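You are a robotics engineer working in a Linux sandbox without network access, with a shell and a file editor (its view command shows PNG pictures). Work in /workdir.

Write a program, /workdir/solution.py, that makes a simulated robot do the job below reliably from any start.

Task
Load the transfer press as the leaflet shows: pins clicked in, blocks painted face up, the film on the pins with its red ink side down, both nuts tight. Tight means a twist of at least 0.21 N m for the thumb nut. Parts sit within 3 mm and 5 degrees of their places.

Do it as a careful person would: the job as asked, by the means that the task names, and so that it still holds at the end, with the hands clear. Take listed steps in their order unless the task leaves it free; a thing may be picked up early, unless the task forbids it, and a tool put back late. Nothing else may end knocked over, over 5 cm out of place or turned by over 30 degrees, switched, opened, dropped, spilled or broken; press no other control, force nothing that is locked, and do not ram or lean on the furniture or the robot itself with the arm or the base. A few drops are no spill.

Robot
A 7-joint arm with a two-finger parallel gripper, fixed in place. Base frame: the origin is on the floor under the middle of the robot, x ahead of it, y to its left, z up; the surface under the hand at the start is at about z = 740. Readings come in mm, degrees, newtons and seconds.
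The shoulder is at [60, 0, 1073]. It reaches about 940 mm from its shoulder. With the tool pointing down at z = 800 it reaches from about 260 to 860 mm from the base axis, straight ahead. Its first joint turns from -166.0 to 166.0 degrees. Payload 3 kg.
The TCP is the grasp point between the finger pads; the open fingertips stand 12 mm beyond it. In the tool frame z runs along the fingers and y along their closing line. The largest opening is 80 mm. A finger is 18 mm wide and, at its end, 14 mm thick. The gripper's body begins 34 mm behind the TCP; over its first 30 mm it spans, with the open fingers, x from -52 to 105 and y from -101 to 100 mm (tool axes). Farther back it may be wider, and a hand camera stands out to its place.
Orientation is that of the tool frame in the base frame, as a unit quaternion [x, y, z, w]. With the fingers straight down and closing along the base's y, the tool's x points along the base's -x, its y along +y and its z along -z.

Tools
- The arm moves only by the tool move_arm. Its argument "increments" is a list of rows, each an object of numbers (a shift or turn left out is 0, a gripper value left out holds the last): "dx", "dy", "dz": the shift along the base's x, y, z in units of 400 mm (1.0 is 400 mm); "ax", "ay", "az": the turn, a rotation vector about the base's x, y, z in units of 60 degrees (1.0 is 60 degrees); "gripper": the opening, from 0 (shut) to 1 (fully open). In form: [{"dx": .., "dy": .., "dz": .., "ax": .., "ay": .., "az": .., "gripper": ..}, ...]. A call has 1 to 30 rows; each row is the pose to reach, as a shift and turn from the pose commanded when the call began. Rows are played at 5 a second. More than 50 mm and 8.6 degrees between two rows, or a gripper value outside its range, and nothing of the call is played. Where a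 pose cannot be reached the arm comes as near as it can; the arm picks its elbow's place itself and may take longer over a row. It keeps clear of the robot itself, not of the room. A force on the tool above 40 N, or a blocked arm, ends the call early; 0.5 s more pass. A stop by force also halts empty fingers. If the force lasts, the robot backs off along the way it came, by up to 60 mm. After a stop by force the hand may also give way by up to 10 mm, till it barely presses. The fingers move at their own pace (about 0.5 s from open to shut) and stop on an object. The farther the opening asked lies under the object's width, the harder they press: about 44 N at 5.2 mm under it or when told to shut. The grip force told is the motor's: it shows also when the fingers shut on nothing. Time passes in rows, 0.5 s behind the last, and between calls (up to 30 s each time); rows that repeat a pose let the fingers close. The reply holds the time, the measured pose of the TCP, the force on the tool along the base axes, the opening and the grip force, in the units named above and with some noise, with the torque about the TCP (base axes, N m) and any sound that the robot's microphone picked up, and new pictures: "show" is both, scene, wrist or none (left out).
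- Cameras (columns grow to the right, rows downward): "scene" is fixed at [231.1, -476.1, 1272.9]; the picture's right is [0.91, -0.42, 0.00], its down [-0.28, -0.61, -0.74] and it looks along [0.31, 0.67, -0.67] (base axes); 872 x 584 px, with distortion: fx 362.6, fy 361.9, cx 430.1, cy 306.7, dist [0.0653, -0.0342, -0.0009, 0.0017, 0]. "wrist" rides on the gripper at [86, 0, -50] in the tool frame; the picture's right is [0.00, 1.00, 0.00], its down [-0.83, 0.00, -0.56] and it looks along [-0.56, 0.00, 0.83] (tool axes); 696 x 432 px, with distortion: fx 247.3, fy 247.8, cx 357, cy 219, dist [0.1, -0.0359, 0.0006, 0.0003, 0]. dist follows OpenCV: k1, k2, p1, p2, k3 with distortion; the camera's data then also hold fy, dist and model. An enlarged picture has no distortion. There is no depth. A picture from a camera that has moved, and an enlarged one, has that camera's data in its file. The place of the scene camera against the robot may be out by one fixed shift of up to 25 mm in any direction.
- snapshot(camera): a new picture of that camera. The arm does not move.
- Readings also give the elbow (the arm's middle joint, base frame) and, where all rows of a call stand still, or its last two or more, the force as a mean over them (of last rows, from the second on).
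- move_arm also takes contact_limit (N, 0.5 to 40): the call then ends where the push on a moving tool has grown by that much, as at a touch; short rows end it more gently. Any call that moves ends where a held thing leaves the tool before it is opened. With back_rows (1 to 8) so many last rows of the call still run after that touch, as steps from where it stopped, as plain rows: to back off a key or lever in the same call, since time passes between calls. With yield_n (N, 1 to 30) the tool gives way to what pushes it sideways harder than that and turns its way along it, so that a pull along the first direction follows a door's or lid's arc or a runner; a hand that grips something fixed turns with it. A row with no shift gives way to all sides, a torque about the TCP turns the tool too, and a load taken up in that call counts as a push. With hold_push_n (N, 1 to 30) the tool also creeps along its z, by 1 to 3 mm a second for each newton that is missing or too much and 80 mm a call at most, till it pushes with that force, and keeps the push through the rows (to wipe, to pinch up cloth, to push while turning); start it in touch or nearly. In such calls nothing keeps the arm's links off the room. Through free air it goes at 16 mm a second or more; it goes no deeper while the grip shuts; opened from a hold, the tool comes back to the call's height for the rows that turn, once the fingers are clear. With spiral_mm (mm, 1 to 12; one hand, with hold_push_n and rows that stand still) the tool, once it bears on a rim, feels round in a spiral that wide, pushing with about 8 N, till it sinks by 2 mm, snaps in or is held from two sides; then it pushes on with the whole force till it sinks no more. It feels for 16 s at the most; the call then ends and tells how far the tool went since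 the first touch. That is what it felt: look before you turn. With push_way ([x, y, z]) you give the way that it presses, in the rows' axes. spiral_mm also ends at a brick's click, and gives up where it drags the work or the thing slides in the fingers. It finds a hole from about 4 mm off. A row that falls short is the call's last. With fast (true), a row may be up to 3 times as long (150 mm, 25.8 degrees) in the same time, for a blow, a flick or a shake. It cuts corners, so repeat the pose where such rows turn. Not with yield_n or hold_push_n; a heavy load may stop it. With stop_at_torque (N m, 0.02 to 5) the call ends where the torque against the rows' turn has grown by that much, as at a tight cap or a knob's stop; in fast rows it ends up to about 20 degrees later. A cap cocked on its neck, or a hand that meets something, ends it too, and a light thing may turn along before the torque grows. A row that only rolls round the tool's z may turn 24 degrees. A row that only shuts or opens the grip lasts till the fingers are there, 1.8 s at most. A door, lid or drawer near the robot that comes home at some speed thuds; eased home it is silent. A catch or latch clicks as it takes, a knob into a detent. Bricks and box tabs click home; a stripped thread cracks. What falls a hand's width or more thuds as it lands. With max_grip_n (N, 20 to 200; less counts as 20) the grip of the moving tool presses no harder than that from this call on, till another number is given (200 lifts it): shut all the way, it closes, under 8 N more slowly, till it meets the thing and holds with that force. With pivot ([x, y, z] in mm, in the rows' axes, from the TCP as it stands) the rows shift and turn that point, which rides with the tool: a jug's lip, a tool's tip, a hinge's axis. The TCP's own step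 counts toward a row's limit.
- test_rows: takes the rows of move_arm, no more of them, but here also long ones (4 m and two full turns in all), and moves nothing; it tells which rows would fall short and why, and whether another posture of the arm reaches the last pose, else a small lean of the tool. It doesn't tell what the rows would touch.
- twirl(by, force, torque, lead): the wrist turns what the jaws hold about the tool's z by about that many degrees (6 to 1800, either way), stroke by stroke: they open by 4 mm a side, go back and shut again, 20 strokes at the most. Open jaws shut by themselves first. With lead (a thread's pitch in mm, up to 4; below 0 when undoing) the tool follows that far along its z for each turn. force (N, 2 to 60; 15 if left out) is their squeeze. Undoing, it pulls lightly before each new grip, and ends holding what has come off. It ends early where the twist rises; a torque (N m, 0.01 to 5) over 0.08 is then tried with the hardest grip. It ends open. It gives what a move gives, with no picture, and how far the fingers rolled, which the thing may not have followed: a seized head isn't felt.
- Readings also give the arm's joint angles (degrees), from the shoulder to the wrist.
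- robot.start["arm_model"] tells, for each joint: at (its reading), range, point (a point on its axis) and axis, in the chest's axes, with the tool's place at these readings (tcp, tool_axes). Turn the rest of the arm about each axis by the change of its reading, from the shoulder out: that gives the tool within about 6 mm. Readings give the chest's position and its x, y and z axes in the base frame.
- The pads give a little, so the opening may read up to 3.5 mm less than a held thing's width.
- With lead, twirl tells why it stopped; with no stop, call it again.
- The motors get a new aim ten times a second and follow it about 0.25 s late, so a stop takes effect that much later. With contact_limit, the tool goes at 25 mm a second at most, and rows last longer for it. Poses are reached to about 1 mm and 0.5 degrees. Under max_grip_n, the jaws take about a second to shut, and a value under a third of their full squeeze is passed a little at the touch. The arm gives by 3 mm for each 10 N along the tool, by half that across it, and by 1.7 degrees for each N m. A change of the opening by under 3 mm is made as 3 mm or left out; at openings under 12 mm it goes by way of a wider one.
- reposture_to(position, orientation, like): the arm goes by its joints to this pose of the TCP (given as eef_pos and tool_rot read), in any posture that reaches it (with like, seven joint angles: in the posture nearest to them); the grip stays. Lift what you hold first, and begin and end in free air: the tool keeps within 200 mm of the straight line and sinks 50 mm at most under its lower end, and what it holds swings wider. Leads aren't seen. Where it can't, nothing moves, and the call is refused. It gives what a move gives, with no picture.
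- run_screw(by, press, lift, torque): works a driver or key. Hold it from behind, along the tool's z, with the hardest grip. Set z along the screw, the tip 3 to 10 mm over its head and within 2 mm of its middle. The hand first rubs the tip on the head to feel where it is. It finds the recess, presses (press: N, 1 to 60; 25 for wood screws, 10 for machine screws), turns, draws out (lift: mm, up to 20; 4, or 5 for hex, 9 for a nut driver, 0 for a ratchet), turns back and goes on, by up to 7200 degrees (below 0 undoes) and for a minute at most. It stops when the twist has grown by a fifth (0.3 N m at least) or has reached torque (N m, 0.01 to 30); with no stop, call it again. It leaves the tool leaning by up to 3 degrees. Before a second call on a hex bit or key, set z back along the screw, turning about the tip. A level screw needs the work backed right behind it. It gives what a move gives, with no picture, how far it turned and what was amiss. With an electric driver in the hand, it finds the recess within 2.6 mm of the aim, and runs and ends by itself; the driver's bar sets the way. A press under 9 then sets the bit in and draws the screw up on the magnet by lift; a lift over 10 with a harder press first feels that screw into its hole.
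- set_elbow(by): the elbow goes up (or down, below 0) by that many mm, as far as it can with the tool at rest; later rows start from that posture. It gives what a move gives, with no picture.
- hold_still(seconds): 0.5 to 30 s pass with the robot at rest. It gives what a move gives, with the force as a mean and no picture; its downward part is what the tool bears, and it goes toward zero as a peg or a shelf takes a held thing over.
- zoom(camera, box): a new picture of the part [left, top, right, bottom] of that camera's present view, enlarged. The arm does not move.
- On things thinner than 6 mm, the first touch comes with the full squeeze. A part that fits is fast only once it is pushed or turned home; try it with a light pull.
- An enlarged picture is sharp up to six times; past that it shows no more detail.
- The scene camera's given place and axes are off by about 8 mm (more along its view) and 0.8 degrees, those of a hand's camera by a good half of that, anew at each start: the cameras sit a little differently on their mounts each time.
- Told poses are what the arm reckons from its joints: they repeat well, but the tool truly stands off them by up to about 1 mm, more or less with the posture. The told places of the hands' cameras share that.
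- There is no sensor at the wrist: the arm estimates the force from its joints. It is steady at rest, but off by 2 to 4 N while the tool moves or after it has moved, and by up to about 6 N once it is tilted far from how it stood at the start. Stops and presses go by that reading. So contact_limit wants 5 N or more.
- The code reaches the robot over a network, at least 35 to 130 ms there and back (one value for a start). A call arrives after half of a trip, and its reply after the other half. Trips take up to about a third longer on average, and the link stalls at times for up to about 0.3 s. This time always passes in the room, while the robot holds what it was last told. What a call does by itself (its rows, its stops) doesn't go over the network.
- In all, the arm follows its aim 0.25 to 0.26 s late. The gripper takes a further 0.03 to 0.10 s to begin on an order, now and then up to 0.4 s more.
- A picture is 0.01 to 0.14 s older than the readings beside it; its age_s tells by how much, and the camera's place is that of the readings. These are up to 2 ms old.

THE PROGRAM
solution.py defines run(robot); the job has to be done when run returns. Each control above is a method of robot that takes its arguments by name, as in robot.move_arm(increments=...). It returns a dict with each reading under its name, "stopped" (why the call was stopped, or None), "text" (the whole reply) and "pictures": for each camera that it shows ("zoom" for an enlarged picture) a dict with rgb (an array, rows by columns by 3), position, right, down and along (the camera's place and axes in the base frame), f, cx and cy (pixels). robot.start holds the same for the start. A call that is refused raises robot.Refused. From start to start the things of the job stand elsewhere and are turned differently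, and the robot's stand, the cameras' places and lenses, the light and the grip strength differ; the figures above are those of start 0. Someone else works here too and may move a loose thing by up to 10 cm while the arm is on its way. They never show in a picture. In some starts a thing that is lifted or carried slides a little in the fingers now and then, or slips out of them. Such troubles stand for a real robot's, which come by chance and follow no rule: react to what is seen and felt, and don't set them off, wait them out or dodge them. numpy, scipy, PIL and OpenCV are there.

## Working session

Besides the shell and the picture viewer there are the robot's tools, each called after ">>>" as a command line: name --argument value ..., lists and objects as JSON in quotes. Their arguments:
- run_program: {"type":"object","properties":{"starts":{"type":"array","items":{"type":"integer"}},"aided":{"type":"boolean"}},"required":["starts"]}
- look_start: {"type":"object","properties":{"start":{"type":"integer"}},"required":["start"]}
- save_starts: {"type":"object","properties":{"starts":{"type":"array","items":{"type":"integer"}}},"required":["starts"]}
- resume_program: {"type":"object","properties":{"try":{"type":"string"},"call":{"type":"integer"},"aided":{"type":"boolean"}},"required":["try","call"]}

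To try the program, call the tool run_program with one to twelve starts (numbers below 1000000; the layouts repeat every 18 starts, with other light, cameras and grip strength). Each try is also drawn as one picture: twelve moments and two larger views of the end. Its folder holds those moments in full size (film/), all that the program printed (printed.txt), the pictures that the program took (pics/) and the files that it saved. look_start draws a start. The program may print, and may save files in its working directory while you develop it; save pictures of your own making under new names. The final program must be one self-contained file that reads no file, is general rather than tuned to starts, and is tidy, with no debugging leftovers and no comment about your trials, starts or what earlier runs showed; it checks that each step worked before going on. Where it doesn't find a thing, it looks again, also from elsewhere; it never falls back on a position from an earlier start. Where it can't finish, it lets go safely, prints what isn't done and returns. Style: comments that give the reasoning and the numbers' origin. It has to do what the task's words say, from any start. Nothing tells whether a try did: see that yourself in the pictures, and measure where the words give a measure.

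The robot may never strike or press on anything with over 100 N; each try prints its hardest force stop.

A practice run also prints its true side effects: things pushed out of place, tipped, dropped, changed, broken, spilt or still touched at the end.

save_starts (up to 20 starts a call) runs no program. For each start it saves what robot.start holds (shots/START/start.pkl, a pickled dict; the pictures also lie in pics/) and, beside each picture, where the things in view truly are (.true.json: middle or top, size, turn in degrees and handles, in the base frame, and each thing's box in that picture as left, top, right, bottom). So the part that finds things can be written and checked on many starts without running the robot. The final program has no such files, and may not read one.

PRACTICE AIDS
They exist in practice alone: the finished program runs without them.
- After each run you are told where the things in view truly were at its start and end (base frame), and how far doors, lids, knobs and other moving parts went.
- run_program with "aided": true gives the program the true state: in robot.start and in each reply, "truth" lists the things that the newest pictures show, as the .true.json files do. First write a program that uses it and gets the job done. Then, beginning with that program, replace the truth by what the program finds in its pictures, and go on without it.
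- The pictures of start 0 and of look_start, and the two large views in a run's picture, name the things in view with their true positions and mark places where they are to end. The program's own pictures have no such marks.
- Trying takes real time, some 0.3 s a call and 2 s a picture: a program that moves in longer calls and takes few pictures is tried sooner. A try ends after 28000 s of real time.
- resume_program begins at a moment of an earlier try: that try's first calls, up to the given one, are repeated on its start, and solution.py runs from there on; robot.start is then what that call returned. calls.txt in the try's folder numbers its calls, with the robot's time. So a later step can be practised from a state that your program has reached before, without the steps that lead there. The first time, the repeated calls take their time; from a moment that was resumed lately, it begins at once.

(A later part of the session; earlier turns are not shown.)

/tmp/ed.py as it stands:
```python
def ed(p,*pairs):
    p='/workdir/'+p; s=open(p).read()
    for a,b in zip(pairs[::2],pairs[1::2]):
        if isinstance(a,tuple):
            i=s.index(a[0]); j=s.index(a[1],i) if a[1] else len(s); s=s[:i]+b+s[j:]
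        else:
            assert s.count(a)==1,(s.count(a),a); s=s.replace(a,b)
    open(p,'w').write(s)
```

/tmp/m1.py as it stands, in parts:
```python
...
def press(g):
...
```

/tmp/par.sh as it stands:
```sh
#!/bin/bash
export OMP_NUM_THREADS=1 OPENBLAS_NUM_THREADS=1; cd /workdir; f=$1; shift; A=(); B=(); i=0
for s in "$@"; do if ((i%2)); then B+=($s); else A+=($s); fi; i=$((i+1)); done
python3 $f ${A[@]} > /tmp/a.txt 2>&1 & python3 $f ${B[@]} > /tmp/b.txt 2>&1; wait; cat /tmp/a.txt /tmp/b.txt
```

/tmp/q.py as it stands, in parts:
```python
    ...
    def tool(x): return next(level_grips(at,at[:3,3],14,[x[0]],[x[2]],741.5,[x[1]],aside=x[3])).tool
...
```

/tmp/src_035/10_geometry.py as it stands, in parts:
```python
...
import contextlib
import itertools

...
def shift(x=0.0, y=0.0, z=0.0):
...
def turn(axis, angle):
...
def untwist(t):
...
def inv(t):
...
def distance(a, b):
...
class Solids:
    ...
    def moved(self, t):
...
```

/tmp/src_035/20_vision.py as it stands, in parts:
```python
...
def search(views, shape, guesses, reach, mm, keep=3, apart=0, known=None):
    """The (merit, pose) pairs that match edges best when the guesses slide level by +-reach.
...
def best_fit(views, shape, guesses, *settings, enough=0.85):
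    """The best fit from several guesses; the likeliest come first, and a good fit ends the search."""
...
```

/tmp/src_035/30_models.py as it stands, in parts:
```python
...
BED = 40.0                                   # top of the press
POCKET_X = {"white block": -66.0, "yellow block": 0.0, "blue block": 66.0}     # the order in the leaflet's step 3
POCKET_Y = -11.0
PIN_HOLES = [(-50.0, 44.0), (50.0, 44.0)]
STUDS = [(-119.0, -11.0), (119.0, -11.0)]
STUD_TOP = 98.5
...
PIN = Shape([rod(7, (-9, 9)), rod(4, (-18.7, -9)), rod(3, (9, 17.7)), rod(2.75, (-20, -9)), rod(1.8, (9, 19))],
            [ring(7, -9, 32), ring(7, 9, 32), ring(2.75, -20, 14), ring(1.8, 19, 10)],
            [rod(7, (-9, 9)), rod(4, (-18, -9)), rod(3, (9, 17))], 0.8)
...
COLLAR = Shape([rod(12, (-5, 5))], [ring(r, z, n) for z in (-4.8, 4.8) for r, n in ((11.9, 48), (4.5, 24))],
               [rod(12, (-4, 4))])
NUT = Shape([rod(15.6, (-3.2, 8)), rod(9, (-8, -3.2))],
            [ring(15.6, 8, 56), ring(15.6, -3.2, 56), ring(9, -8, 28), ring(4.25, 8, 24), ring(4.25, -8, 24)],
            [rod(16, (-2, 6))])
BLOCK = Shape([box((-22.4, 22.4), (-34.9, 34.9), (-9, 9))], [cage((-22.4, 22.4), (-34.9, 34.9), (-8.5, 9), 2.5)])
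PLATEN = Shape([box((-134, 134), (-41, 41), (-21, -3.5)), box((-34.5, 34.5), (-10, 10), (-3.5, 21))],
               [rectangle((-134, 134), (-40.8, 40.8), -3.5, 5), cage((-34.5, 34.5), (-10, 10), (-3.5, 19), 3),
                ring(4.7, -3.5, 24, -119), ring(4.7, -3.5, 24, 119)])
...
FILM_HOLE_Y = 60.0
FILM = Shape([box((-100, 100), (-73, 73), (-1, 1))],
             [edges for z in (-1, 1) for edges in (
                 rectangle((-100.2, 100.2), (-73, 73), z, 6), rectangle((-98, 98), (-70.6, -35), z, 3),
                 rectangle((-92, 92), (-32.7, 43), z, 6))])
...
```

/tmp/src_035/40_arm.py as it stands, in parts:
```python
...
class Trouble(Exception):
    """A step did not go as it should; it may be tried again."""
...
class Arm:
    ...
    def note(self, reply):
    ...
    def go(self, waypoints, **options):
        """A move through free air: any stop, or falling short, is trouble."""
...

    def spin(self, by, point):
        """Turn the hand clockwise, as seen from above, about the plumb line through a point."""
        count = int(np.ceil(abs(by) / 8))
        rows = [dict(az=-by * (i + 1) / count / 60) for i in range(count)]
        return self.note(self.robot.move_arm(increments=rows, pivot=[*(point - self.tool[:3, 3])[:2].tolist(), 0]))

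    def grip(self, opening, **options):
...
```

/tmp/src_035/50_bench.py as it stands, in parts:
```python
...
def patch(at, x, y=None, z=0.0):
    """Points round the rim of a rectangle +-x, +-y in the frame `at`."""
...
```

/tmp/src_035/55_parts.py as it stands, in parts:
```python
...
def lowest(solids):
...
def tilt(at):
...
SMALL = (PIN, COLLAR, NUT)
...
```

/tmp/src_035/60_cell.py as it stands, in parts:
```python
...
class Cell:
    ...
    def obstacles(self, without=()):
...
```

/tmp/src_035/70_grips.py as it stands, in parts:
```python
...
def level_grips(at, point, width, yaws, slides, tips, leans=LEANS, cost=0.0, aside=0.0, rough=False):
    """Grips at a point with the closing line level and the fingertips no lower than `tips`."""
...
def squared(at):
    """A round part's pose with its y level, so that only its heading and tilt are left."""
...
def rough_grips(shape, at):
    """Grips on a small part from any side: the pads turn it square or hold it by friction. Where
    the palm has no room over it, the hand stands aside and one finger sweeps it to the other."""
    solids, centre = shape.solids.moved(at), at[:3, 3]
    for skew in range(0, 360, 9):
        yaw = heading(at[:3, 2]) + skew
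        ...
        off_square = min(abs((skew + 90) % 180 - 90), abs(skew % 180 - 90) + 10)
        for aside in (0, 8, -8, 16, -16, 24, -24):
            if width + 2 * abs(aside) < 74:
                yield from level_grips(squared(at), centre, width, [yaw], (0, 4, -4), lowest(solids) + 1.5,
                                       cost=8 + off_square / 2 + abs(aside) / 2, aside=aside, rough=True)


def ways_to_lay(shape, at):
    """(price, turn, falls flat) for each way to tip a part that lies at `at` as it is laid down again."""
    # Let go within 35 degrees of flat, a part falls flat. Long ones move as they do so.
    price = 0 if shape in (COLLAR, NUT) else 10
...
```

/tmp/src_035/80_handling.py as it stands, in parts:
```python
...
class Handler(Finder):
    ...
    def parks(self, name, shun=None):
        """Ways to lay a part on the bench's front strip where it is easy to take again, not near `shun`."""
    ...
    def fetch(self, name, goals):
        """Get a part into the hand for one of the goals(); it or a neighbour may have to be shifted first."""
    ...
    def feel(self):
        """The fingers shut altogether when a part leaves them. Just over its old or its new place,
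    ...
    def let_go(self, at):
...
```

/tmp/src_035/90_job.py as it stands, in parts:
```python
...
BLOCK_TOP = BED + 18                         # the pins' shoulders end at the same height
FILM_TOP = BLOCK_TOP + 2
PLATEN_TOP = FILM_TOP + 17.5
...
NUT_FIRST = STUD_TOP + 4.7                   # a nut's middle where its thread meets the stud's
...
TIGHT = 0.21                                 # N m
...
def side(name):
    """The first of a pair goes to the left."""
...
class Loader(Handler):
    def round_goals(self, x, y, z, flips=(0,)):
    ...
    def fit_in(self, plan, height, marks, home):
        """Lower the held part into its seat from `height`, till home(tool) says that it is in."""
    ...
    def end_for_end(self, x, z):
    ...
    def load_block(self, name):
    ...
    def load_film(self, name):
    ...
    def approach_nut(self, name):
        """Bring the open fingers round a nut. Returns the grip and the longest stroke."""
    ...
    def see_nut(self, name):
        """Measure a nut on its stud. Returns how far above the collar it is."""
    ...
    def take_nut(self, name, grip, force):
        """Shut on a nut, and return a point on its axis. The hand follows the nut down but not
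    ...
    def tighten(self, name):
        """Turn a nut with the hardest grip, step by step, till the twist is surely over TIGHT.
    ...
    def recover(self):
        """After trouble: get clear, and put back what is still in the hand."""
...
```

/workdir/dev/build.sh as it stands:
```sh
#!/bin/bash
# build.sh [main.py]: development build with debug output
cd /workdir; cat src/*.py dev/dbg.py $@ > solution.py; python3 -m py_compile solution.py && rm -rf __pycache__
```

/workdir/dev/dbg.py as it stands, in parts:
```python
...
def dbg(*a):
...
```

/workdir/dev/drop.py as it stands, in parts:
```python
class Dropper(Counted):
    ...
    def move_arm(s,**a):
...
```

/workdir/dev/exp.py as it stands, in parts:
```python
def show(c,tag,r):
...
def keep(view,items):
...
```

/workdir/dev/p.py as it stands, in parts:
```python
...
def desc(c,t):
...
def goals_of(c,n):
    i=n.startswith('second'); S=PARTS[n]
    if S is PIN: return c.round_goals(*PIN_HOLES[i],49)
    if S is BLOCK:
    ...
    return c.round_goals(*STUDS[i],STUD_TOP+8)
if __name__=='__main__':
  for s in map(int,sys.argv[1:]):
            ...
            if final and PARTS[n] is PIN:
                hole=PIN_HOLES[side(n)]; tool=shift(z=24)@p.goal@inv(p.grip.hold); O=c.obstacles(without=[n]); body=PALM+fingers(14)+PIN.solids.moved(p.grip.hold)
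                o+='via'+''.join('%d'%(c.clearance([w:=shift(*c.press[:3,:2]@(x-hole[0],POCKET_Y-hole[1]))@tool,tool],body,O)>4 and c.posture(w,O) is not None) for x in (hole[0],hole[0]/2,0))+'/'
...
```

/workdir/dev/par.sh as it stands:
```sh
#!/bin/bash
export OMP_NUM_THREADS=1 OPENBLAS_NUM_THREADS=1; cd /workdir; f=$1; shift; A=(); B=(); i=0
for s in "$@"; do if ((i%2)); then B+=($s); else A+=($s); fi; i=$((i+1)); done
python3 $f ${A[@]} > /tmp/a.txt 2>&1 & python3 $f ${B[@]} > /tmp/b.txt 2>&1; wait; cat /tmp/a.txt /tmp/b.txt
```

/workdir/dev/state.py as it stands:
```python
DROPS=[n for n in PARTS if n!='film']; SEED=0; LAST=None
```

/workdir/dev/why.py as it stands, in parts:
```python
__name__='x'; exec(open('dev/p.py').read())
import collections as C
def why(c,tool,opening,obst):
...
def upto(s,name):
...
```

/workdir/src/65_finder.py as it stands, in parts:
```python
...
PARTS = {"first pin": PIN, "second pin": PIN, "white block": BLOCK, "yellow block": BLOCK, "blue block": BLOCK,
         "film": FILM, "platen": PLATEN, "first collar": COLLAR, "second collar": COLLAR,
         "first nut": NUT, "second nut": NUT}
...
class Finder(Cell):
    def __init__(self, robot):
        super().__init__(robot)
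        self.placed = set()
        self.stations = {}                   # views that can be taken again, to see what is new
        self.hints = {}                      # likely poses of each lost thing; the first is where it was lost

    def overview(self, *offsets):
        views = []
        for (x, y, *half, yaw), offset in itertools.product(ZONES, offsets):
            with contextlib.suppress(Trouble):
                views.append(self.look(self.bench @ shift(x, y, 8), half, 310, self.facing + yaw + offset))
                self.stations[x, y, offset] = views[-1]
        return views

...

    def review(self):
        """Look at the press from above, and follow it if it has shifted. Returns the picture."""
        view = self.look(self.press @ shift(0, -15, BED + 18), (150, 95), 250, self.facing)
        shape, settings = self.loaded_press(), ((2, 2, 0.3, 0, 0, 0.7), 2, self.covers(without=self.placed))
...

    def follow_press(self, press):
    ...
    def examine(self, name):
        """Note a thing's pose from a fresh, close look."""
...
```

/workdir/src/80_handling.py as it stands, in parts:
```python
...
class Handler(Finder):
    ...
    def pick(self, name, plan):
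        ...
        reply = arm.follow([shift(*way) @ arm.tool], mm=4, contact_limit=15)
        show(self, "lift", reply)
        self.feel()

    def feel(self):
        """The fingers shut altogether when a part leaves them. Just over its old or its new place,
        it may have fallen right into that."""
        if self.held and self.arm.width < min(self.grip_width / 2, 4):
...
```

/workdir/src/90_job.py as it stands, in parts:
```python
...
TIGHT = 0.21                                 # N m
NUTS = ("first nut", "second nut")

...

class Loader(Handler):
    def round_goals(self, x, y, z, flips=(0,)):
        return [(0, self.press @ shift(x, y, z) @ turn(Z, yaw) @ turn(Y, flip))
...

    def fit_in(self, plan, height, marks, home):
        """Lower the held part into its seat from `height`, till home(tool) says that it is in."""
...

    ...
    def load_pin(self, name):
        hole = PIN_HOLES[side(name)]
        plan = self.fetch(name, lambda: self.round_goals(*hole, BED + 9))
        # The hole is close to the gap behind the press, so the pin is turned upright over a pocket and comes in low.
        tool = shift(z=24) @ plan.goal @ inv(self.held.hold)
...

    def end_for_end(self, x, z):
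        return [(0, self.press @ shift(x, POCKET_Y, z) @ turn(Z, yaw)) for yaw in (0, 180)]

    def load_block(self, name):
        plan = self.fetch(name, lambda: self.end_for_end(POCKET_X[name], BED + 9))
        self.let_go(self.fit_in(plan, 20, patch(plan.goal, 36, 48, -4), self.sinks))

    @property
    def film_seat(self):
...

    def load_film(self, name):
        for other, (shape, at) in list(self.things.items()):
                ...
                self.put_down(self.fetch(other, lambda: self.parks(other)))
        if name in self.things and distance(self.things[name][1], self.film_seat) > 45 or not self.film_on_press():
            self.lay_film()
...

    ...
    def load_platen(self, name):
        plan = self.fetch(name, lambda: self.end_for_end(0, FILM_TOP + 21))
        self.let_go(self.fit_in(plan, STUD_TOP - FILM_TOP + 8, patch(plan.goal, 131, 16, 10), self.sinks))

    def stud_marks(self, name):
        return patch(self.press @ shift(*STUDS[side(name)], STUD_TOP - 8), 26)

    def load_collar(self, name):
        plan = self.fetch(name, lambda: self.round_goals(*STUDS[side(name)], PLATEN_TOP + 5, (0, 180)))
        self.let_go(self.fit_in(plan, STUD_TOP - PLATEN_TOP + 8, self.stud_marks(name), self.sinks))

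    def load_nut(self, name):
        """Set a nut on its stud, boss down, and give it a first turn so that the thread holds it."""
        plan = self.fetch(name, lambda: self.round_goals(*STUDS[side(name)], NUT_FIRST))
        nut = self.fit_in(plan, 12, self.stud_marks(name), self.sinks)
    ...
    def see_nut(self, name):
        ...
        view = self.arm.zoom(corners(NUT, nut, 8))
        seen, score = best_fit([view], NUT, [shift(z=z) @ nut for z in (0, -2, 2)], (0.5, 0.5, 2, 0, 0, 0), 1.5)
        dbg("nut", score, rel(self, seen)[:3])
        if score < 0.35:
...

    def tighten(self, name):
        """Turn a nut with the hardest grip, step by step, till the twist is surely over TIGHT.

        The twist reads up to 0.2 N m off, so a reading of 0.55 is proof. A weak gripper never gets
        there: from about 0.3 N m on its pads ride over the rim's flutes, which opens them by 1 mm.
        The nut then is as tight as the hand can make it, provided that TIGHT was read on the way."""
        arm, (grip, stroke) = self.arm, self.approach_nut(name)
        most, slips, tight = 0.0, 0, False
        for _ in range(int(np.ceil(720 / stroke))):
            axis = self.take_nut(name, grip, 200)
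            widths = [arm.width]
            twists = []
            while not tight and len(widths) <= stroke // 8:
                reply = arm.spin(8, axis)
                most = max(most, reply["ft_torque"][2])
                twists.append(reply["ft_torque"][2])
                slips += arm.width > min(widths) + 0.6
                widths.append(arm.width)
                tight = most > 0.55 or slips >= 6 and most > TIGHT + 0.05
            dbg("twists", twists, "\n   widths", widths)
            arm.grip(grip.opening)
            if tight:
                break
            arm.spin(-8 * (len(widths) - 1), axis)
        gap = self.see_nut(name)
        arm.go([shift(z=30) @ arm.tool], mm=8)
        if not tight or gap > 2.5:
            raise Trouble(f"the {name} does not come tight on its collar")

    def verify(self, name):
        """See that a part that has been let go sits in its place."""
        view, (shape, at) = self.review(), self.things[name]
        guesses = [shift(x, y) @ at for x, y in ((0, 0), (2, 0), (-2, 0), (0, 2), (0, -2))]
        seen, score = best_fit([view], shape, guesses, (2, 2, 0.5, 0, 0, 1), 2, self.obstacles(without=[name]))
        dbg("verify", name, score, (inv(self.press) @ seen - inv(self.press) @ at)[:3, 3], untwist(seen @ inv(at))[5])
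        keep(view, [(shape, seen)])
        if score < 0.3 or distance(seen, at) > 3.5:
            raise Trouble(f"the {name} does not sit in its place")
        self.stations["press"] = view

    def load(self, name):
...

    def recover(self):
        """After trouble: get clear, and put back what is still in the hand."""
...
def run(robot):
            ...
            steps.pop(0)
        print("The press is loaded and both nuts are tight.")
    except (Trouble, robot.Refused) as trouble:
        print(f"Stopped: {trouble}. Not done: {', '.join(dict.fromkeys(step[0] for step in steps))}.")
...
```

View /tmp/m.png

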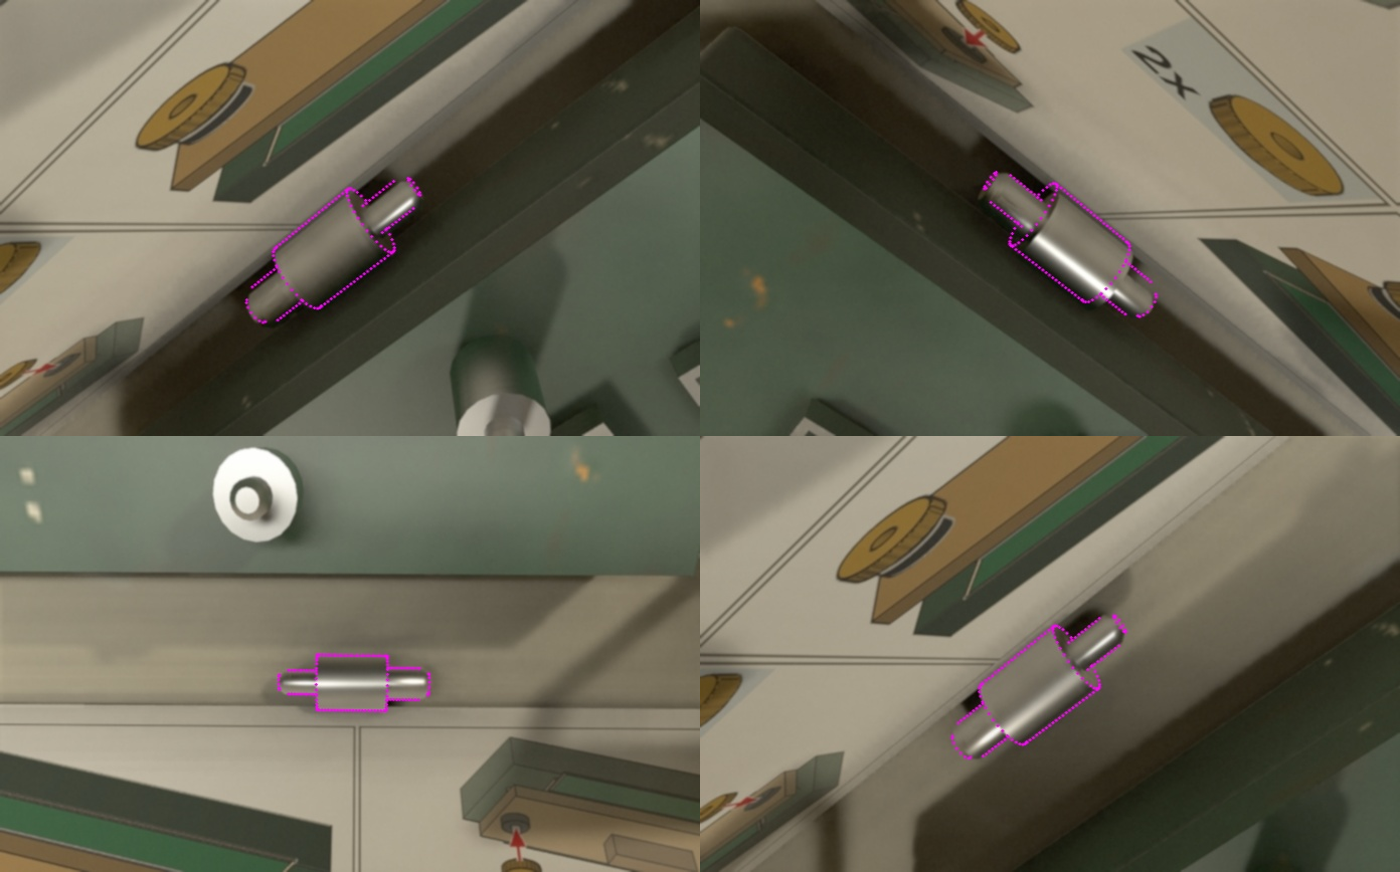

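```bash
cd /workdir; cat > /tmp/e1.py <<'E'
exec(open('/tmp/ed.py').read())
ed('src/70_grips.py',
'''                yield from level_grips(squared(at), centre, width, [yaw], (0, 4, -4), lowest(solids) + 1.5,
                                       cost=8 + off_square / 2 + abs(aside) / 2, aside=aside, rough=True)
''',
'''                yield from level_grips(squared(at), centre, width, [yaw], (0, 4, -4), lowest(solids) + 1.5,
                                       cost=8 + off_square / 2 + abs(aside) / 2, aside=aside, rough=True)
        # End to end, a pin can be taken from the foot of the leaflet, but only within a few degrees of lean.
        if shape is PIN and skew % 180 == 90:
            yield from level_grips(squared(at), centre, width, [yaw], (3, -3, 5, -5), lowest(solids) + 1.5,
                                   (-2, -4, -6, -8), cost=16, rough=True)
''')
ed('src/40_arm.py',
'''    def spin(self, by, point):
        """Turn the hand clockwise, as seen from above, about the plumb line through a point."""
        count = int(np.ceil(abs(by) / 8))
        rows = [dict(az=-by * (i + 1) / count / 60) for i in range(count)]
        return self.note(self.robot.move_arm(increments=rows, pivot=[*(point - self.tool[:3, 3])[:2].tolist(), 0]))
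''',
'''    def spin(self, by, point, fast=False):
        """Turn the hand clockwise, as seen from above, about the plumb line through a point."""
        count = int(np.ceil(abs(by) / (23 if fast else 8)))
        rows = [dict(az=-by * (i + 1) / count / 60) for i in range(count)]
        pivot = [*(point - self.tool[:3, 3])[:2].tolist(), 0]
        return self.note(self.robot.move_arm(increments=rows, pivot=pivot, fast=fast))

    def twist(self, readings):
        """The twist against a clockwise turn, as a mean at rest: one reading scatters by 0.07 N m."""
        return np.mean([self.note(self.robot.hold_still(seconds=0.5))["ft_torque"][2] for _ in range(readings)])
''')
ed('src/90_job.py',
('''NUTS = ("first nut", "second nut")''','''class Loader(Handler):'''),
'''FIRM = 0.38                                  # over TIGHT by three times the error of a measured twist
NUTS = ("first nut", "second nut")
# Where each part's origin belongs in the press frame; the first of a pair goes to the left.
SEATS = {"first pin": (*PIN_HOLES[0], BED + 9), "second pin": (*PIN_HOLES[1], BED + 9),
         **{name: (x, POCKET_Y, BED + 9) for name, x in POCKET_X.items()},
         "film": (0, PIN_HOLES[0][1] - FILM_HOLE_Y, FILM_TOP - 1), "platen": (0, POCKET_Y, FILM_TOP + 21),
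         "first collar": (*STUDS[0], PLATEN_TOP + 5), "second collar": (*STUDS[1], PLATEN_TOP + 5),
         "first nut": (*STUDS[0], NUT_FIRST), "second nut": (*STUDS[1], NUT_FIRST)}


''',
('''    def round_goals(self, x, y, z, flips=(0,)):''','''    def fit_in('''),
'''    def __init__(self, robot):
        super().__init__(robot)
        self.twists = dict.fromkeys(NUTS, 0.0)       # the most that each nut has been measured to bear

    def seat(self, name):
        return self.press @ shift(*SEATS[name])

    def goals(self, name):
        """The poses in which a part fits its seat: round ones at any turn, collars either way up."""
        step, flips = 6 if PARTS[name] in SMALL else 180, (0, 180) if PARTS[name] is COLLAR else (0,)
        return [(0, self.seat(name) @ turn(Z, yaw) @ turn(Y, flip)) for yaw in range(0, 360, step) for flip in flips]

''',
'''        hole = PIN_HOLES[side(name)]
        plan = self.fetch(name, lambda: self.round_goals(*hole, BED + 9))
''','''        hole = SEATS[name][:2]
        plan = self.fetch(name, lambda: self.goals(name))
''',
('''    def end_for_end(self, x, z):''','''    def load_film('''),
'''    def load_block(self, name):
        plan = self.fetch(name, lambda: self.goals(name))
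        self.let_go(self.fit_in(plan, 20, patch(plan.goal, 36, 48, -4), self.sinks))

''',
'''lambda: self.end_for_end(0, FILM_TOP + 21))''','''lambda: self.goals(name))''',
'''shift(*STUDS[side(name)], STUD_TOP - 8), 26)''','''shift(*SEATS[name][:2], STUD_TOP - 8), 26)''',
'''lambda: self.round_goals(*STUDS[side(name)], PLATEN_TOP + 5, (0, 180)))''','''lambda: self.goals(name))''',
'''lambda: self.round_goals(*STUDS[side(name)], NUT_FIRST))''','''lambda: self.goals(name))''',
'''        seen, score = best_fit([view], NUT, [shift(z=z) @ nut for z in (0, -2, 2)], (0.5, 0.5, 2, 0, 0, 0), 1.5)
''','''        guesses = [shift(z=z) @ nut for z in (0, -2, 2)] + [at for _, at in search([view], NUT, [nut], 6, 0.5, 1)]
        seen, score = best_fit([view], NUT, guesses, (0.5, 0.5, 2, 0, 0, 0), 1.5)
''',
('''    def tighten(self, name):''','''    def recover(self):'''),
'''    def tighten(self, name):
        """Turn a nut with the hardest grip, step by step, till the twist is FIRM.

        A weak gripper never gets there: from about TIGHT on, its pads ride over the rim's flutes,
        which opens them by 1 mm. Each flute still knocks the nut on a little, the more so at speed."""
        arm, (grip, stroke) = self.arm, self.approach_nut(name)
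        # The reading's zero differs by 0.2 N m with the posture and with the way the hand last turned.
        for by in (-4, 4):
            arm.spin(by, self.things[name][1][:3, 3])
        zero, most, slips, turned = arm.twist(8), 0.0, 0, 0
        while most < FIRM and slips < 12 and turned < 720:
            axis = self.take_nut(name, grip, 200)
            widths = [arm.width]
            twists = []
            while most < FIRM and slips < 12 and len(widths) <= stroke // 8:
                twists.append(arm.spin(8, axis)["ft_torque"][2] - zero)
                if twists[-1] > max(most, 0.15):
                    most = max(most, arm.twist(4) - zero)
                slips += arm.width > min(widths) + 0.6
                widths.append(arm.width)
                turned += 8
            dbg("twists", zero, most, twists, "\\n   widths", widths)
            arm.grip(grip.opening)
            arm.spin(-8 * (len(widths) - 1), axis)
        for _ in range(3 if most < FIRM else 0):
            axis = self.take_nut(name, grip, 200)
            show(self, "quick", arm.spin(min(stroke, 115), axis, fast=True))
            arm.grip(grip.opening)
            arm.spin(-min(stroke, 115), axis)
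        gap = self.see_nut(name)
        arm.go([shift(z=30) @ arm.tool], mm=8)
        if most < FIRM and slips < 12 or gap > 2.5:
            raise Trouble(f"the {name} does not come tight on its collar")
        self.twists[name] = max(self.twists[name], most)

    def verify(self, name):
        """See that a part that has been let go sits in its place; if in doubt, from a second side."""
        for yaw in (0, 90):
            view, (shape, at) = self.review(yaw), self.things[name]
            guesses = [shift(x, y) @ at for x, y in ((0, 0), (2, 0), (-2, 0), (0, 2), (0, -2))]
            seen, score = best_fit([view], shape, guesses, (2, 2, 0.5, 0, 0, 1), 2, self.obstacles(without=[name]))
            dbg("verify", name, score, (inv(self.press) @ seen - inv(self.press) @ at)[:3, 3], untwist(seen @ inv(at))[5])
            keep(view, [(shape, seen)])
            if score > 0.3 and distance(seen, at) < 3.5:
                self.stations["press"] = view
                return
        self.placed.remove(name)
        raise Trouble(f"the {name} does not sit in its place")

    def is_home(self, name):
        """Whether an earlier try has left a pin or nut fast in its seat, where it must not be pulled at."""
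        if PARTS[name] not in (PIN, NUT) or name in self.things and distance(self.things[name][1], self.seat(name)) > 20:
            return False
        self.examine(name)
        off = inv(self.seat(name)) @ self.things[name][1]
        if tilt(off) > 10 or np.linalg.norm(off[:2, 3]) > 4 or off[2, 3] > 2:
            return False
        self.things[name] = (PARTS[name], self.seat(name) @ shift(z=off[2, 3]))
        return True

    def load(self, name):
        if not self.is_home(name):
            {PIN: self.load_pin, BLOCK: self.load_block, FILM: self.load_film, PLATEN: self.load_platen,
             COLLAR: self.load_collar, NUT: self.load_nut}[PARTS[name]](name)
        self.placed.add(name)
        self.verify(name)

''',
'''        print("The press is loaded and both nuts are tight.")
''','''        print("The press is loaded.")
        for name, most in loader.twists.items():
            print(f"The {name} bore a twist of {most:.2f} N m, so it is {'' if most >= TIGHT else 'not surely '}tight.")
''')
s=open('src/90_job.py').read().replace('self.film_seat','self.seat("film")'); open('src/90_job.py','w').write(s)
ed('src/65_finder.py',
'''    def review(self):''','''    def review(self, yaw=0):''',
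'''(150, 95), 250, self.facing)''','''(150, 95), 250, self.facing + yaw)''')
ed('src/80_handling.py',
'''        show(self, "lift", reply)
        self.feel()
''','''        show(self, "lift", reply)
        self.feel()
        if reply["stopped"] and distance(arm.tool, tool) < 6:
            self.let_go(arm.tool @ hold)
            raise Trouble(f"the {name} is stuck")
''')
E
python3 /tmp/e1.py; grep -n "side(" src/*.py | head; python3 /tmp/g.py 9 2 | cut -c1-100; cat src/20_vision.py | sed -n 150,273p
```

```text
src/20_vision.py:48:    def inside(self, uv, margin=2):
src/20_vision.py:59:        return self.inside(self.project(points)) & ~self.blockers.hide(points, self.eye)
src/20_vision.py:75:        return sample(image, uv), self.inside(uv), grid
src/20_vision.py:193:    return rows[view.inside(view.project(apply(at, rows[:, :3])), 4)]
def search(views, shape, guesses, reach, mm, keep=3, apart=0, known=None):
    """The (merit, pose) pairs that match edges best when the guesses slide level by +-reach.

    They are different guesses, or with `apart` places at least that far from one another."""
    span, gap = int(reach / mm), int(apart / mm)
    edges, sighted = sum(np.array(match(view, shape, guesses, span, mm, known)) for view in views)
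    # A glimpse of a few samples proves little, hence the extra count below the line.
    merits = edges / (sighted + 25)
    found = []
    for _ in range(keep):
        i, v, u = np.unravel_index(merits.argmax(), merits.shape)
        found.append((merits[i, v, u], shift((u - span) * mm, (v - span) * mm) @ guesses[i]))
        merits[np.s_[:, max(0, v - gap):v + gap, max(0, u - gap):u + gap] if apart else i] = 0
    return found


def seek_edges(view, points, tangents, reach):
    """Look across each model edge, +-reach pixels, for the picture's edge.

    Returns the pixel found, the edge's normal there, and how clear the edge is (0 to 1)."""
    uv = view.project(points)
    along = unit(view.project(points + 0.2 * tangents) - uv)
    normal = along[:, ::-1] * (1, -1)
    offsets = np.arange(-np.ceil(reach) - 2, np.ceil(reach) + 2.1, 0.5)
    strips = [sample(view.image, (uv + side * along)[:, None] + offsets[:, None] * normal[:, None])
              for side in (-2, 0, 2)]
    profile = sum(strips) / 3
    level = cv2.blur(profile.mean(2), (9, 1))[:, 2:-2] + 25
    step = np.sqrt(((profile[:, 4:] - profile[:, :-4]) ** 2).mean(2)) / 2
    sideways = np.sqrt(((strips[2] - strips[0])[:, 2:-2] ** 2).mean(2)) / 4
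    offsets = offsets[2:-2]
    clear = np.maximum(step - sideways, 0) / level
    clear = clear / (clear + HALF_EDGE / 2)
    peak = (step[:, 1:-1] >= step[:, :-2]) & (step[:, 1:-1] > step[:, 2:])
    merit = clear[:, 1:-1] * peak * np.exp(-(offsets[1:-1] / reach) ** 2)
    rows, k = np.arange(len(uv)), merit.argmax(1) + 1
    before, top, after = step[rows, k - 1], step[rows, k], step[rows, k + 1]
    offset = offsets[k] + 0.25 * np.clip((after - before) / np.maximum(2 * top - before - after, 1e-6), -1, 1)
    return uv + offset[:, None] * normal, normal, clear[rows, k] * (merit.max(1) > 0)


def visible_edges(view, shape, at, blockers):
    rows = shape.outline(at, view.eye, blockers + view.blockers)
    return rows[view.inside(view.project(apply(at, rows[:, :3])), 4)]


def adjust(views, shape, model, freedom, reach, blockers=Solids(), rounds=7):
    """Find the parameters that lay a shape's edges onto those in the pictures.

    model(x) gives the thing's pose and each view's camera pose. `freedom` is how far each
    parameter may be expected to stray from zero; `reach` is the first search width in mm.
    Returns the parameters and their standard errors."""
    freedom = np.asarray(freedom, float)
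    free = np.flatnonzero(freedom)
    x, error = np.zeros(len(freedom)), freedom.copy()
    for k in range(rounds):
        at, cameras = model(x)
        matches = []
        for i, (view, camera) in enumerate(zip(views, cameras)):
            view.camera = camera
            rows = visible_edges(view, shape, at, blockers)
            if len(rows):
                width = np.clip(reach * view.scale(at[:3, 3]) * 0.6 ** k, 1.5, 40)
                found = seek_edges(view, apply(at, rows[:, :3]), rows[:, 3:] @ at[:3, :3].T, width)
                matches.append((i, rows[:, :3], *found, np.full(len(rows), width)))
        if not matches:
            break

        def misses(values):
            at, cameras = model(values)
            return np.concatenate([((views[i].pixels(apply(inv(cameras[i]) @ at, points)) - uv) * normal).sum(1)
                                   for i, points, uv, normal, _, _ in matches])

        clear, width = (np.concatenate([m[j] for m in matches]) for j in (4, 5))
        miss = misses(x)
        slopes = np.stack([(misses(x + 0.01 * np.eye(len(x))[j]) - miss) / 0.01 for j in free], 1)
        move = np.zeros(len(free))
        for tighten in (0.7, 0.5, 0.35):
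            # Neighbouring samples share their errors, so each is trusted to two pixels only.
            weight = clear ** 2 / (1 + ((miss + slopes @ move) / (tighten * width)) ** 2) ** 2 / 4
            normal_matrix = slopes.T @ (slopes * weight[:, None]) + np.diag(freedom[free] ** -2)
            move = -np.linalg.solve(normal_matrix, slopes.T @ (weight * miss) + x[free] / freedom[free] ** 2)
        x[free] += move
        error[free] = np.sqrt(np.diag(np.linalg.inv(normal_matrix)))
    for view, camera in zip(views, model(x)[1]):
        view.camera = camera
    return x, error


def support(views, shape, at, blockers=Solids()):
    """The share of a thing's visible edges that the pictures bear out, within 1.5 pixels or 0.4 mm."""
    marks = []
    for view in views:
        rows = visible_edges(view, shape, at, blockers)
        if len(rows):
            points = apply(at, rows[:, :3])
            slack = max(1.5, 0.4 * view.scale(at[:3, 3]))
            uv, _, clear = seek_edges(view, points, rows[:, 3:] @ at[:3, :3].T, 1.3 * slack)
            miss = np.linalg.norm(uv - view.project(points), axis=1)
            marks.append(np.clip(2 * clear - 0.3, 0, 1) * np.exp(-(miss / slack) ** 4))
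    marks = np.concatenate(marks) if marks else np.zeros(0)
    # A handful of samples proves nothing, hence the extra count below the line.
    return marks.sum() / (len(marks) + 5)


def fit(views, shape, guess, freedom, reach=2.0, blockers=Solids(), axes=None):
    """Refine a pose; returns it with its support. `freedom` is given in `axes` (default: level)."""
    frame = pose(np.eye(3) if axes is None else axes[:3, :3], guess[:3, 3])
    cameras = [view.camera for view in views]

    def model(x):
        return frame @ twist(x) @ inv(frame) @ guess, cameras

    at = model(adjust(views, shape, model, freedom, reach, blockers)[0])[0]
    return at, support(views, shape, at, blockers)


def best_fit(views, shape, guesses, *settings, enough=0.85):
    """The best fit from several guesses; the likeliest come first, and a good fit ends the search."""
    best = (guesses[0], 0.0)
    for guess in guesses:
        if best[1] < enough:
            best = max(best, fit(views, shape, guess, *settings), key=lambda f: f[1])
    return bestTraceback (most recent call last):
  File "/tmp/g.py", line 9, in <module>
    c,n=gapcell(s,x,pull); S,at=c.things[n]; O=c.obstacles(without=[n])
        ~~~~~~~^^^^^^^^^^
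  File "/tmp/g.py", line 4, in gapcell
    c=upto(s,'second pin' if first else 'first pin'); n='second pin'
  File "<string>", line 20, in upto
  File "<string>", line 15, in goals_of
AttributeError: 'Loader' object has no attribute 'round_goals'
```

```bash
cd /workdir; python3 - <<'E'
s=open('dev/p.py').read()
a=s.index("    i=n.startswith('second'); S=PARTS[n]"); b=s.index("if __name__")
s=s[:a]+'''    if PARTS[n] is FILM:
        hinge = c.press @ shift(0, PIN_HOLES[0][1], BLOCK_TOP + 8)
        return [(angle, hinge @ turn(X, -angle) @ shift(y=-FILM_HOLE_Y)) for angle in (18, 24, 30, 36)]
    return c.goals(n)
'''+s[b:]
s=s.replace("hole=PIN_HOLES[side(n)]","hole=SEATS[n][:2]")
open('dev/p.py','w').write(s)
E
grep -n "side(\|round_goals\|end_for_end\|film_seat" dev/*.py | cut -c1-80
cat > /tmp/g.py <<'E'
import sys; A=sys.argv[1:]; sys.argv=sys.argv[:1]
exec(open('dev/why.py').read())
for s in map(int,A):
  o=[]
  for x in (-100,-75,-60,-45,-20,20,45,60,75,100):
        c=upto(s,'second pin'); n='second pin'
        c.follow_press(c.press@shift(y=-24)); c.things[n]=(PIN,c.bench@shift(x,65.8,7)@turn(Y,90))
        S,at=c.things[n]; O=c.obstacles(without=[n])
        grips=[g for g in rough_grips(S,at) if abs(g.tool[:3,1]@c.bench[:3,0])>.99 and abs(g.hold[1,3])<1 and -9<np.degrees(np.arcsin(g.tool[2,0]))<0]; W=[why(c,g.tool,g.opening,O+S.solids.moved(at)) for g in grips]
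        t0=time.time(); p=c.plan(n,grips,c.parks(n)) if 'ok' in W else None
        o.append('%d:%s'%(x,p and '%d(%s)'%(p.cost,desc(c,p.grip.tool)) or dict(C.Counter(W).most_common(4))))
  print(s,*o)
E
dev/par.sh /tmp/g.py 9 2 0 13 | cut -c1-700
```

```text
dev/geofit.py:11:            v.camera=c; r=allrows(S,at,v.eye); ok=~S.solids.hid
9 -100:{'hit10': 32, 'hit8': 14, 'hit7': 8, 'hit0': 4} -75:{'hit10': 32, 'hit8': 14, 'hit7': 10, 'hit0': 6} -60:{'hit10': 32, 'hit8': 16, 'hit3': 9, 'hit0': 7} -45:{'hit10': 32, 'hit8': 16, 'hit0': 9, 'hit9': 4} -20:{'hit10': 32, 'hit8': 16, 'hit3': 7, 'hit0': 5} 20:{'hit10': 32, 'hit8': 16, 'hit0': 8, 'hit3': 4} 45:{'hit10': 32, 'hit8': 16, 'hit0': 6, 'hit3': 6} 60:{'hit10': 32, 'hit8': 16, 'hit3': 9, 'hit0': 7} 75:{'hit10': 32, 'hit8': 16, 'hit0': 7, 'hit3': 7} 100:{'hit10': 32, 'hit8': 14, 'hit9': 8, 'hit0': 6}
0 -100:{'hit10': 32, 'hit7': 16, 'hit8': 10, 'hit0': 4} -75:{'hit10': 32, 'hit8': 14, 'hit0': 10, 'hit7': 6} -60:{'hit10': 32, 'hit8': 16, 'hit0': 13, 'hit3': 3} -45:{'hit10': 32, 'hit8': 16, 'hit0': 9, 'hit9': 4} -20:{'hit10': 32, 'hit8': 16, 'hit3': 6, 'hit0': 6} 20:{'hit10': 32, 'hit8': 16, 'hit0': 9, 'hit9': 4} 45:{'hit10': 32, 'hit8': 16, 'hit0': 8, 'hit3': 4} 60:{'hit10': 32, 'hit8': 16, 'hit0': 13, 'hit3': 3} 75:{'hit10': 32, 'hit8': 16, 'hit0': 10, 'hit3': 4} 100:{'hit10': 32, 'hit8': 14, 'hit9': 8, 'hit0': 8}
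2 -100:{'hit10': 32, 'hit8': 14, 'hit9': 8, 'hit0': 6} -75:{'hit10': 32, 'hit8': 16, 'hit0': 9, 'hit3': 5} -60:{'hit10': 32, 'hit8': 16, 'hit0': 9, 'hit3': 5} -45:{'hit10': 32, 'hit8': 16, 'hit0': 11, 'hit9': 4} -20:{'hit10': 32, 'hit8': 16, 'hit0': 8, 'hit3': 4} 20:{'hit10': 32, 'hit8': 16, 'hit0': 11, 'hit9': 4} 45:{'hit10': 32, 'hit8': 16, 'hit0': 11, 'hit9': 4} 60:{'hit10': 32, 'hit8': 16, 'hit0': 16} 75:{'hit10': 32, 'hit8': 16, 'hit0': 13, 'hit9': 2} 100:{'hit10': 32, 'hit8': 14, 'hit0': 10, 'hit9': 8}
13 -100:{'hit10': 32, 'hit7': 14, 'hit8': 12, 'hit0': 6} -75:{'hit10': 32, 'hit7': 14, 'hit8': 12, 'hit0': 6} -60:{'hit10': 32, 'hit8': 12, 'hit7': 12, 'hit0': 7} -45:{'hit10': 32, 'hit8': 16, 'hit0': 11, 'hit9': 4} -20:{'hit10': 32, 'hit8': 16, 'hit0': 11, 'hit9': 4} 20:{'hit10': 32, 'hit8': 16, 'hit0': 11, 'hit9': 4} 45:{'hit10': 28, 'hit8': 16, 'hit0': 10, 'hit9': 4} 60:{'hit10': 22, 'hit8': 16, 'hit0': 14, 'far': 10} 75:{'hit8': 16, 'hit10': 16, 'far': 16, 'hit0': 12} 100:{'far': 28, 'hit8': 14, 'hit9': 8, 'hit0': 8}
```

```bash
cd /workdir; sed -i 's/(3, -3, 5, -5), lowest(solids) + 1.5,/(-6, -7.5), lowest(solids) + 1.5,/' src/70_grips.py; dev/par.sh /tmp/g.py 9 2 0 13 | cut -c1-500
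```

```text
9 -100:{'hit10': 16, 'hit7': 12, 'hit8': 2, 'hit9': 2} -75:{'hit10': 16, 'hit7': 12, 'hit8': 4} -60:33(90/-6) -45:33(90/-4) -20:33(90/-4) 20:33(90/-4) 45:33(90/-4) 60:32(90/-6) 75:33(90/-4) 100:{'hit10': 16, 'hit9': 14, 'hit8': 2}
0 -100:{'hit7': 16, 'hit10': 16} -75:{'hit10': 16, 'hit7': 14, 'hit8': 2} -60:32(90/-6) -45:32(90/-4) -20:32(90/-4) 20:32(90/-4) 45:32(90/-4) 60:32(90/-6) 75:32(90/-4) 100:{'hit10': 16, 'hit9': 14, 'hit8': 2}
2 -100:{'hit10': 16, 'hit9': 10, 'hit7': 4, 'hit8': 2} -75:32(89/-4) -60:32(89/-4) -45:32(89/-4) -20:32(89/-4) 20:32(89/-4) 45:32(89/-4) 60:32(89/-6) 75:32(89/-4) 100:{'hit10': 16, 'hit9': 14, 'hit8': 2}
13 -100:{'hit7': 16, 'hit10': 16} -75:{'hit7': 16, 'hit10': 16} -60:{'hit7': 16, 'hit10': 16} -45:33(90/-4) -20:33(90/-4) 20:32(90/-4) 45:32(90/-4) 60:32(90/-6) 75:32(90/-4) 100:{'far': 16, 'hit9': 14, 'hit8': 2}
```

```bash
cd /workdir; cat > /tmp/e1.py <<'E'
exec(open('/tmp/ed.py').read())
ed('src/70_grips.py',
('''        for aside in (0, 8, -8, 16, -16, 24, -24):''','''def ways_to_lay'''),
'''        for aside in (aside for aside in (0, 8, -8, 16, -16, 24, -24) if width + 2 * abs(aside) < 74):
            grips = functools.partial(level_grips, squared(at), centre, width, [yaw], tips=lowest(solids) + 1.5,
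                                      cost=8 + off_square / 2 + abs(aside) / 2, aside=aside, rough=True)
            yield from grips(slides=(0, 4, -4))
            # End to end, a pin can be taken from the foot of the leaflet, but only within a few degrees of lean.
            if shape is PIN and skew % 180 == 90:
                yield from grips(slides=(-6, -7.5), leans=(-2, -4, -6, -8))


''')
E
python3 /tmp/e1.py; head -30 src/10_geometry.py; sed -i 's/^import itertools/import functools\nimport itertools/' src/10_geometry.py; sed -i 's/ and abs(g.hold\[1,3\])<1 and/ and/' /tmp/g.py; dev/par.sh /tmp/g.py 9 2 0 13 | cut -c1-500
```

```text
import collections
import contextlib
import itertools

import cv2
import numpy as np
from scipy.optimize import least_squares
from scipy.spatial.transform import Rotation

# ---------------------------------------------------------------------------------------------
# Poses are 4 x 4 matrices. Lengths are in mm and angles in degrees throughout.
# ---------------------------------------------------------------------------------------------

X, Y, Z = np.eye(3)


def pose(rot=np.eye(3), at=(0, 0, 0)):
    out = np.eye(4)
    out[:3, :3], out[:3, 3] = rot, at
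    return out


def shift(x=0.0, y=0.0, z=0.0):
    return pose(at=(x, y, z))


def turn(axis, angle):
    return pose(cv2.Rodrigues(np.radians(angle) * np.asarray(axis, float))[0])


9 -100:{'hit10': 80, 'hit7': 40, 'hit9': 30, 'hit8': 10} -75:34(90/-6) -60:30(90/-6) -45:30(90/-4) -20:30(90/-4) 20:30(90/-4) 45:30(90/-4) 60:28(90/-6) 75:28(90/-6) 100:34(90/-4)
0 -100:{'hit10': 80, 'hit7': 62, 'hit9': 18} -75:33(90/-8) -60:29(90/-6) -45:29(90/-4) -20:29(90/-4) 20:29(90/-4) 45:29(90/-4) 60:28(90/-6) 75:28(90/-6) 100:33(90/-4)
2 -100:33(89/-4) -75:29(89/-4) -60:29(89/-4) -45:29(89/-4) -20:29(89/-4) 20:29(89/-4) 45:29(89/-4) 60:28(89/-6) 75:28(89/-6) 100:33(89/-4)
13 -100:{'hit10': 80, 'hit7': 58, 'hit9': 22} -75:{'hit7': 80, 'hit10': 80} -60:35(90/-4) -45:30(90/-4) -20:30(90/-4) 20:29(90/-4) 45:29(90/-4) 60:28(90/-6) 75:28(90/-6) 100:33(90/-4)
```

```bash
cd /workdir; echo "DROPS=[]; SEED=0; LAST='second pin'; STATE='/workdir/runs/035_start81/state_load_firstpin.pkl'" > dev/state.py; dev/build.sh dev/exp.py dev/aided.py dev/state.py dev/drop.py
```

```text
(no output)
```

>>> resume_program --try "035_start81" --call 352 --aided true

```text
start 81: the program ran to its end; ended at 1468 s after 266 calls; force stops 0; side effects: none; picture: runs/037_start81/film.png
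truly, at the start (base frame, mm): white painting block middle [360.0, 366.0, 749.0], turned -52.0 degrees; yellow painting block middle [439.0, 294.0, 749.0], turned 67.0 degrees; blue painting block middle [281.0, 412.0, 749.0], turned -40.0 degrees; pressure collar middle [195.0, 459.0, 752.0], turned -131.0 degrees; pressure collar middle [103.0, 519.0, 745.0], turned -100.0 degrees; mounted film middle [242.0, 673.0, 823.0], turned -42.0 degrees; press platen middle [626.0, 242.0, 761.0], turned 35.0 degrees; register pin middle [76.0, 560.0, 747.0], turned -60.0 degrees; thumb nut middle [272.0, 750.0, 748.0], turned -2.0 degrees; register pin middle [76.0, 641.0, 747.0], turned 87.0 degrees; thumb nut middle [232.0, 413.0, 748.0], turned -175.0 degrees; transfer press middle [427.0, 470.0, 789.0], turned -45.0 degrees; leaflet middle [546.0, 588.0, 873.0], turned -45.0 degrees
truly, at the end (base frame, mm): white painting block middle [360.0, 365.0, 749.0], turned -51.0 degrees; yellow painting block middle [439.0, 294.0, 749.0], turned 67.0 degrees; blue painting block middle [281.0, 412.0, 749.0], turned -40.0 degrees; pressure collar middle [195.0, 459.0, 752.0], turned -131.0 degrees; pressure collar middle [444.0, 211.0, 745.0], turned 149.0 degrees; mounted film middle [242.0, 673.0, 823.0], turned -42.0 degrees; press platen middle [626.0, 242.0, 761.0], turned 35.0 degrees; thumb nut middle [272.0, 750.0, 748.0], turned -2.0 degrees; register pin middle [405.0, 519.0, 789.0], turned -155.0 degrees; thumb nut middle [232.0, 413.0, 748.0], turned -175.0 degrees; transfer press middle [409.0, 452.0, 789.0], turned -45.0 degrees; leaflet middle [547.0, 589.0, 873.0], turned -45.0 degrees; film holder middle [240.0, 671.0, 756.0], turned -42.0 degrees;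 fittings board middle [172.0, 568.0, 748.0], turned -45.0 degrees
truly, parts that move: brown mailer left inner wall turns from 90 (shut) to 0 (open) degrees: -0 at the start, -0 to -0 on the way, -0 at the end; brown mailer left wall top turns from 90 (shut) to 0 (open) degrees: -0 at the start, -0 to -0 on the way, -0 at the end; brown mailer left outer wall turns from 90 (shut) to 0 (open) degrees: -0 at the start, -0 to -0 on the way, -0 at the end; brown mailer left back ear turns from 90 (shut) to 0 (open) degrees: 0 at the start, 0 to 0 on the way, 0 at the end; brown mailer left lid wing turns from 90 (shut) to 0 (open) degrees: 0 at the start, 0 to 0 on the way, 0 at the end; brown mailer left front ear turns from 90 (shut) to 0 (open) degrees: -0 at the start, -0 to -0 on the way, -0 at the end
Trouble with the second pin: the second pin is no longer where it was.
Trouble with the second pin: the second pin is no longer where it was.
Trouble with the second pin: the second pin is no longer where it was.
Trouble with the second pin: the fingers met something on the way to the second pin.
Trouble with the second pin: the fingers met something on the way to the second pin.
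Trouble with the second pin: the second pin is no longer where it was.
Trouble with the second pin: the fingers met something on the way to the second pin.
Trouble with the second pin: the second pin is no longer where it was.
Trouble with the second pin: the second pin is no longer where it was.
Trouble with the second pin: the second pin is no longer where it was.
```

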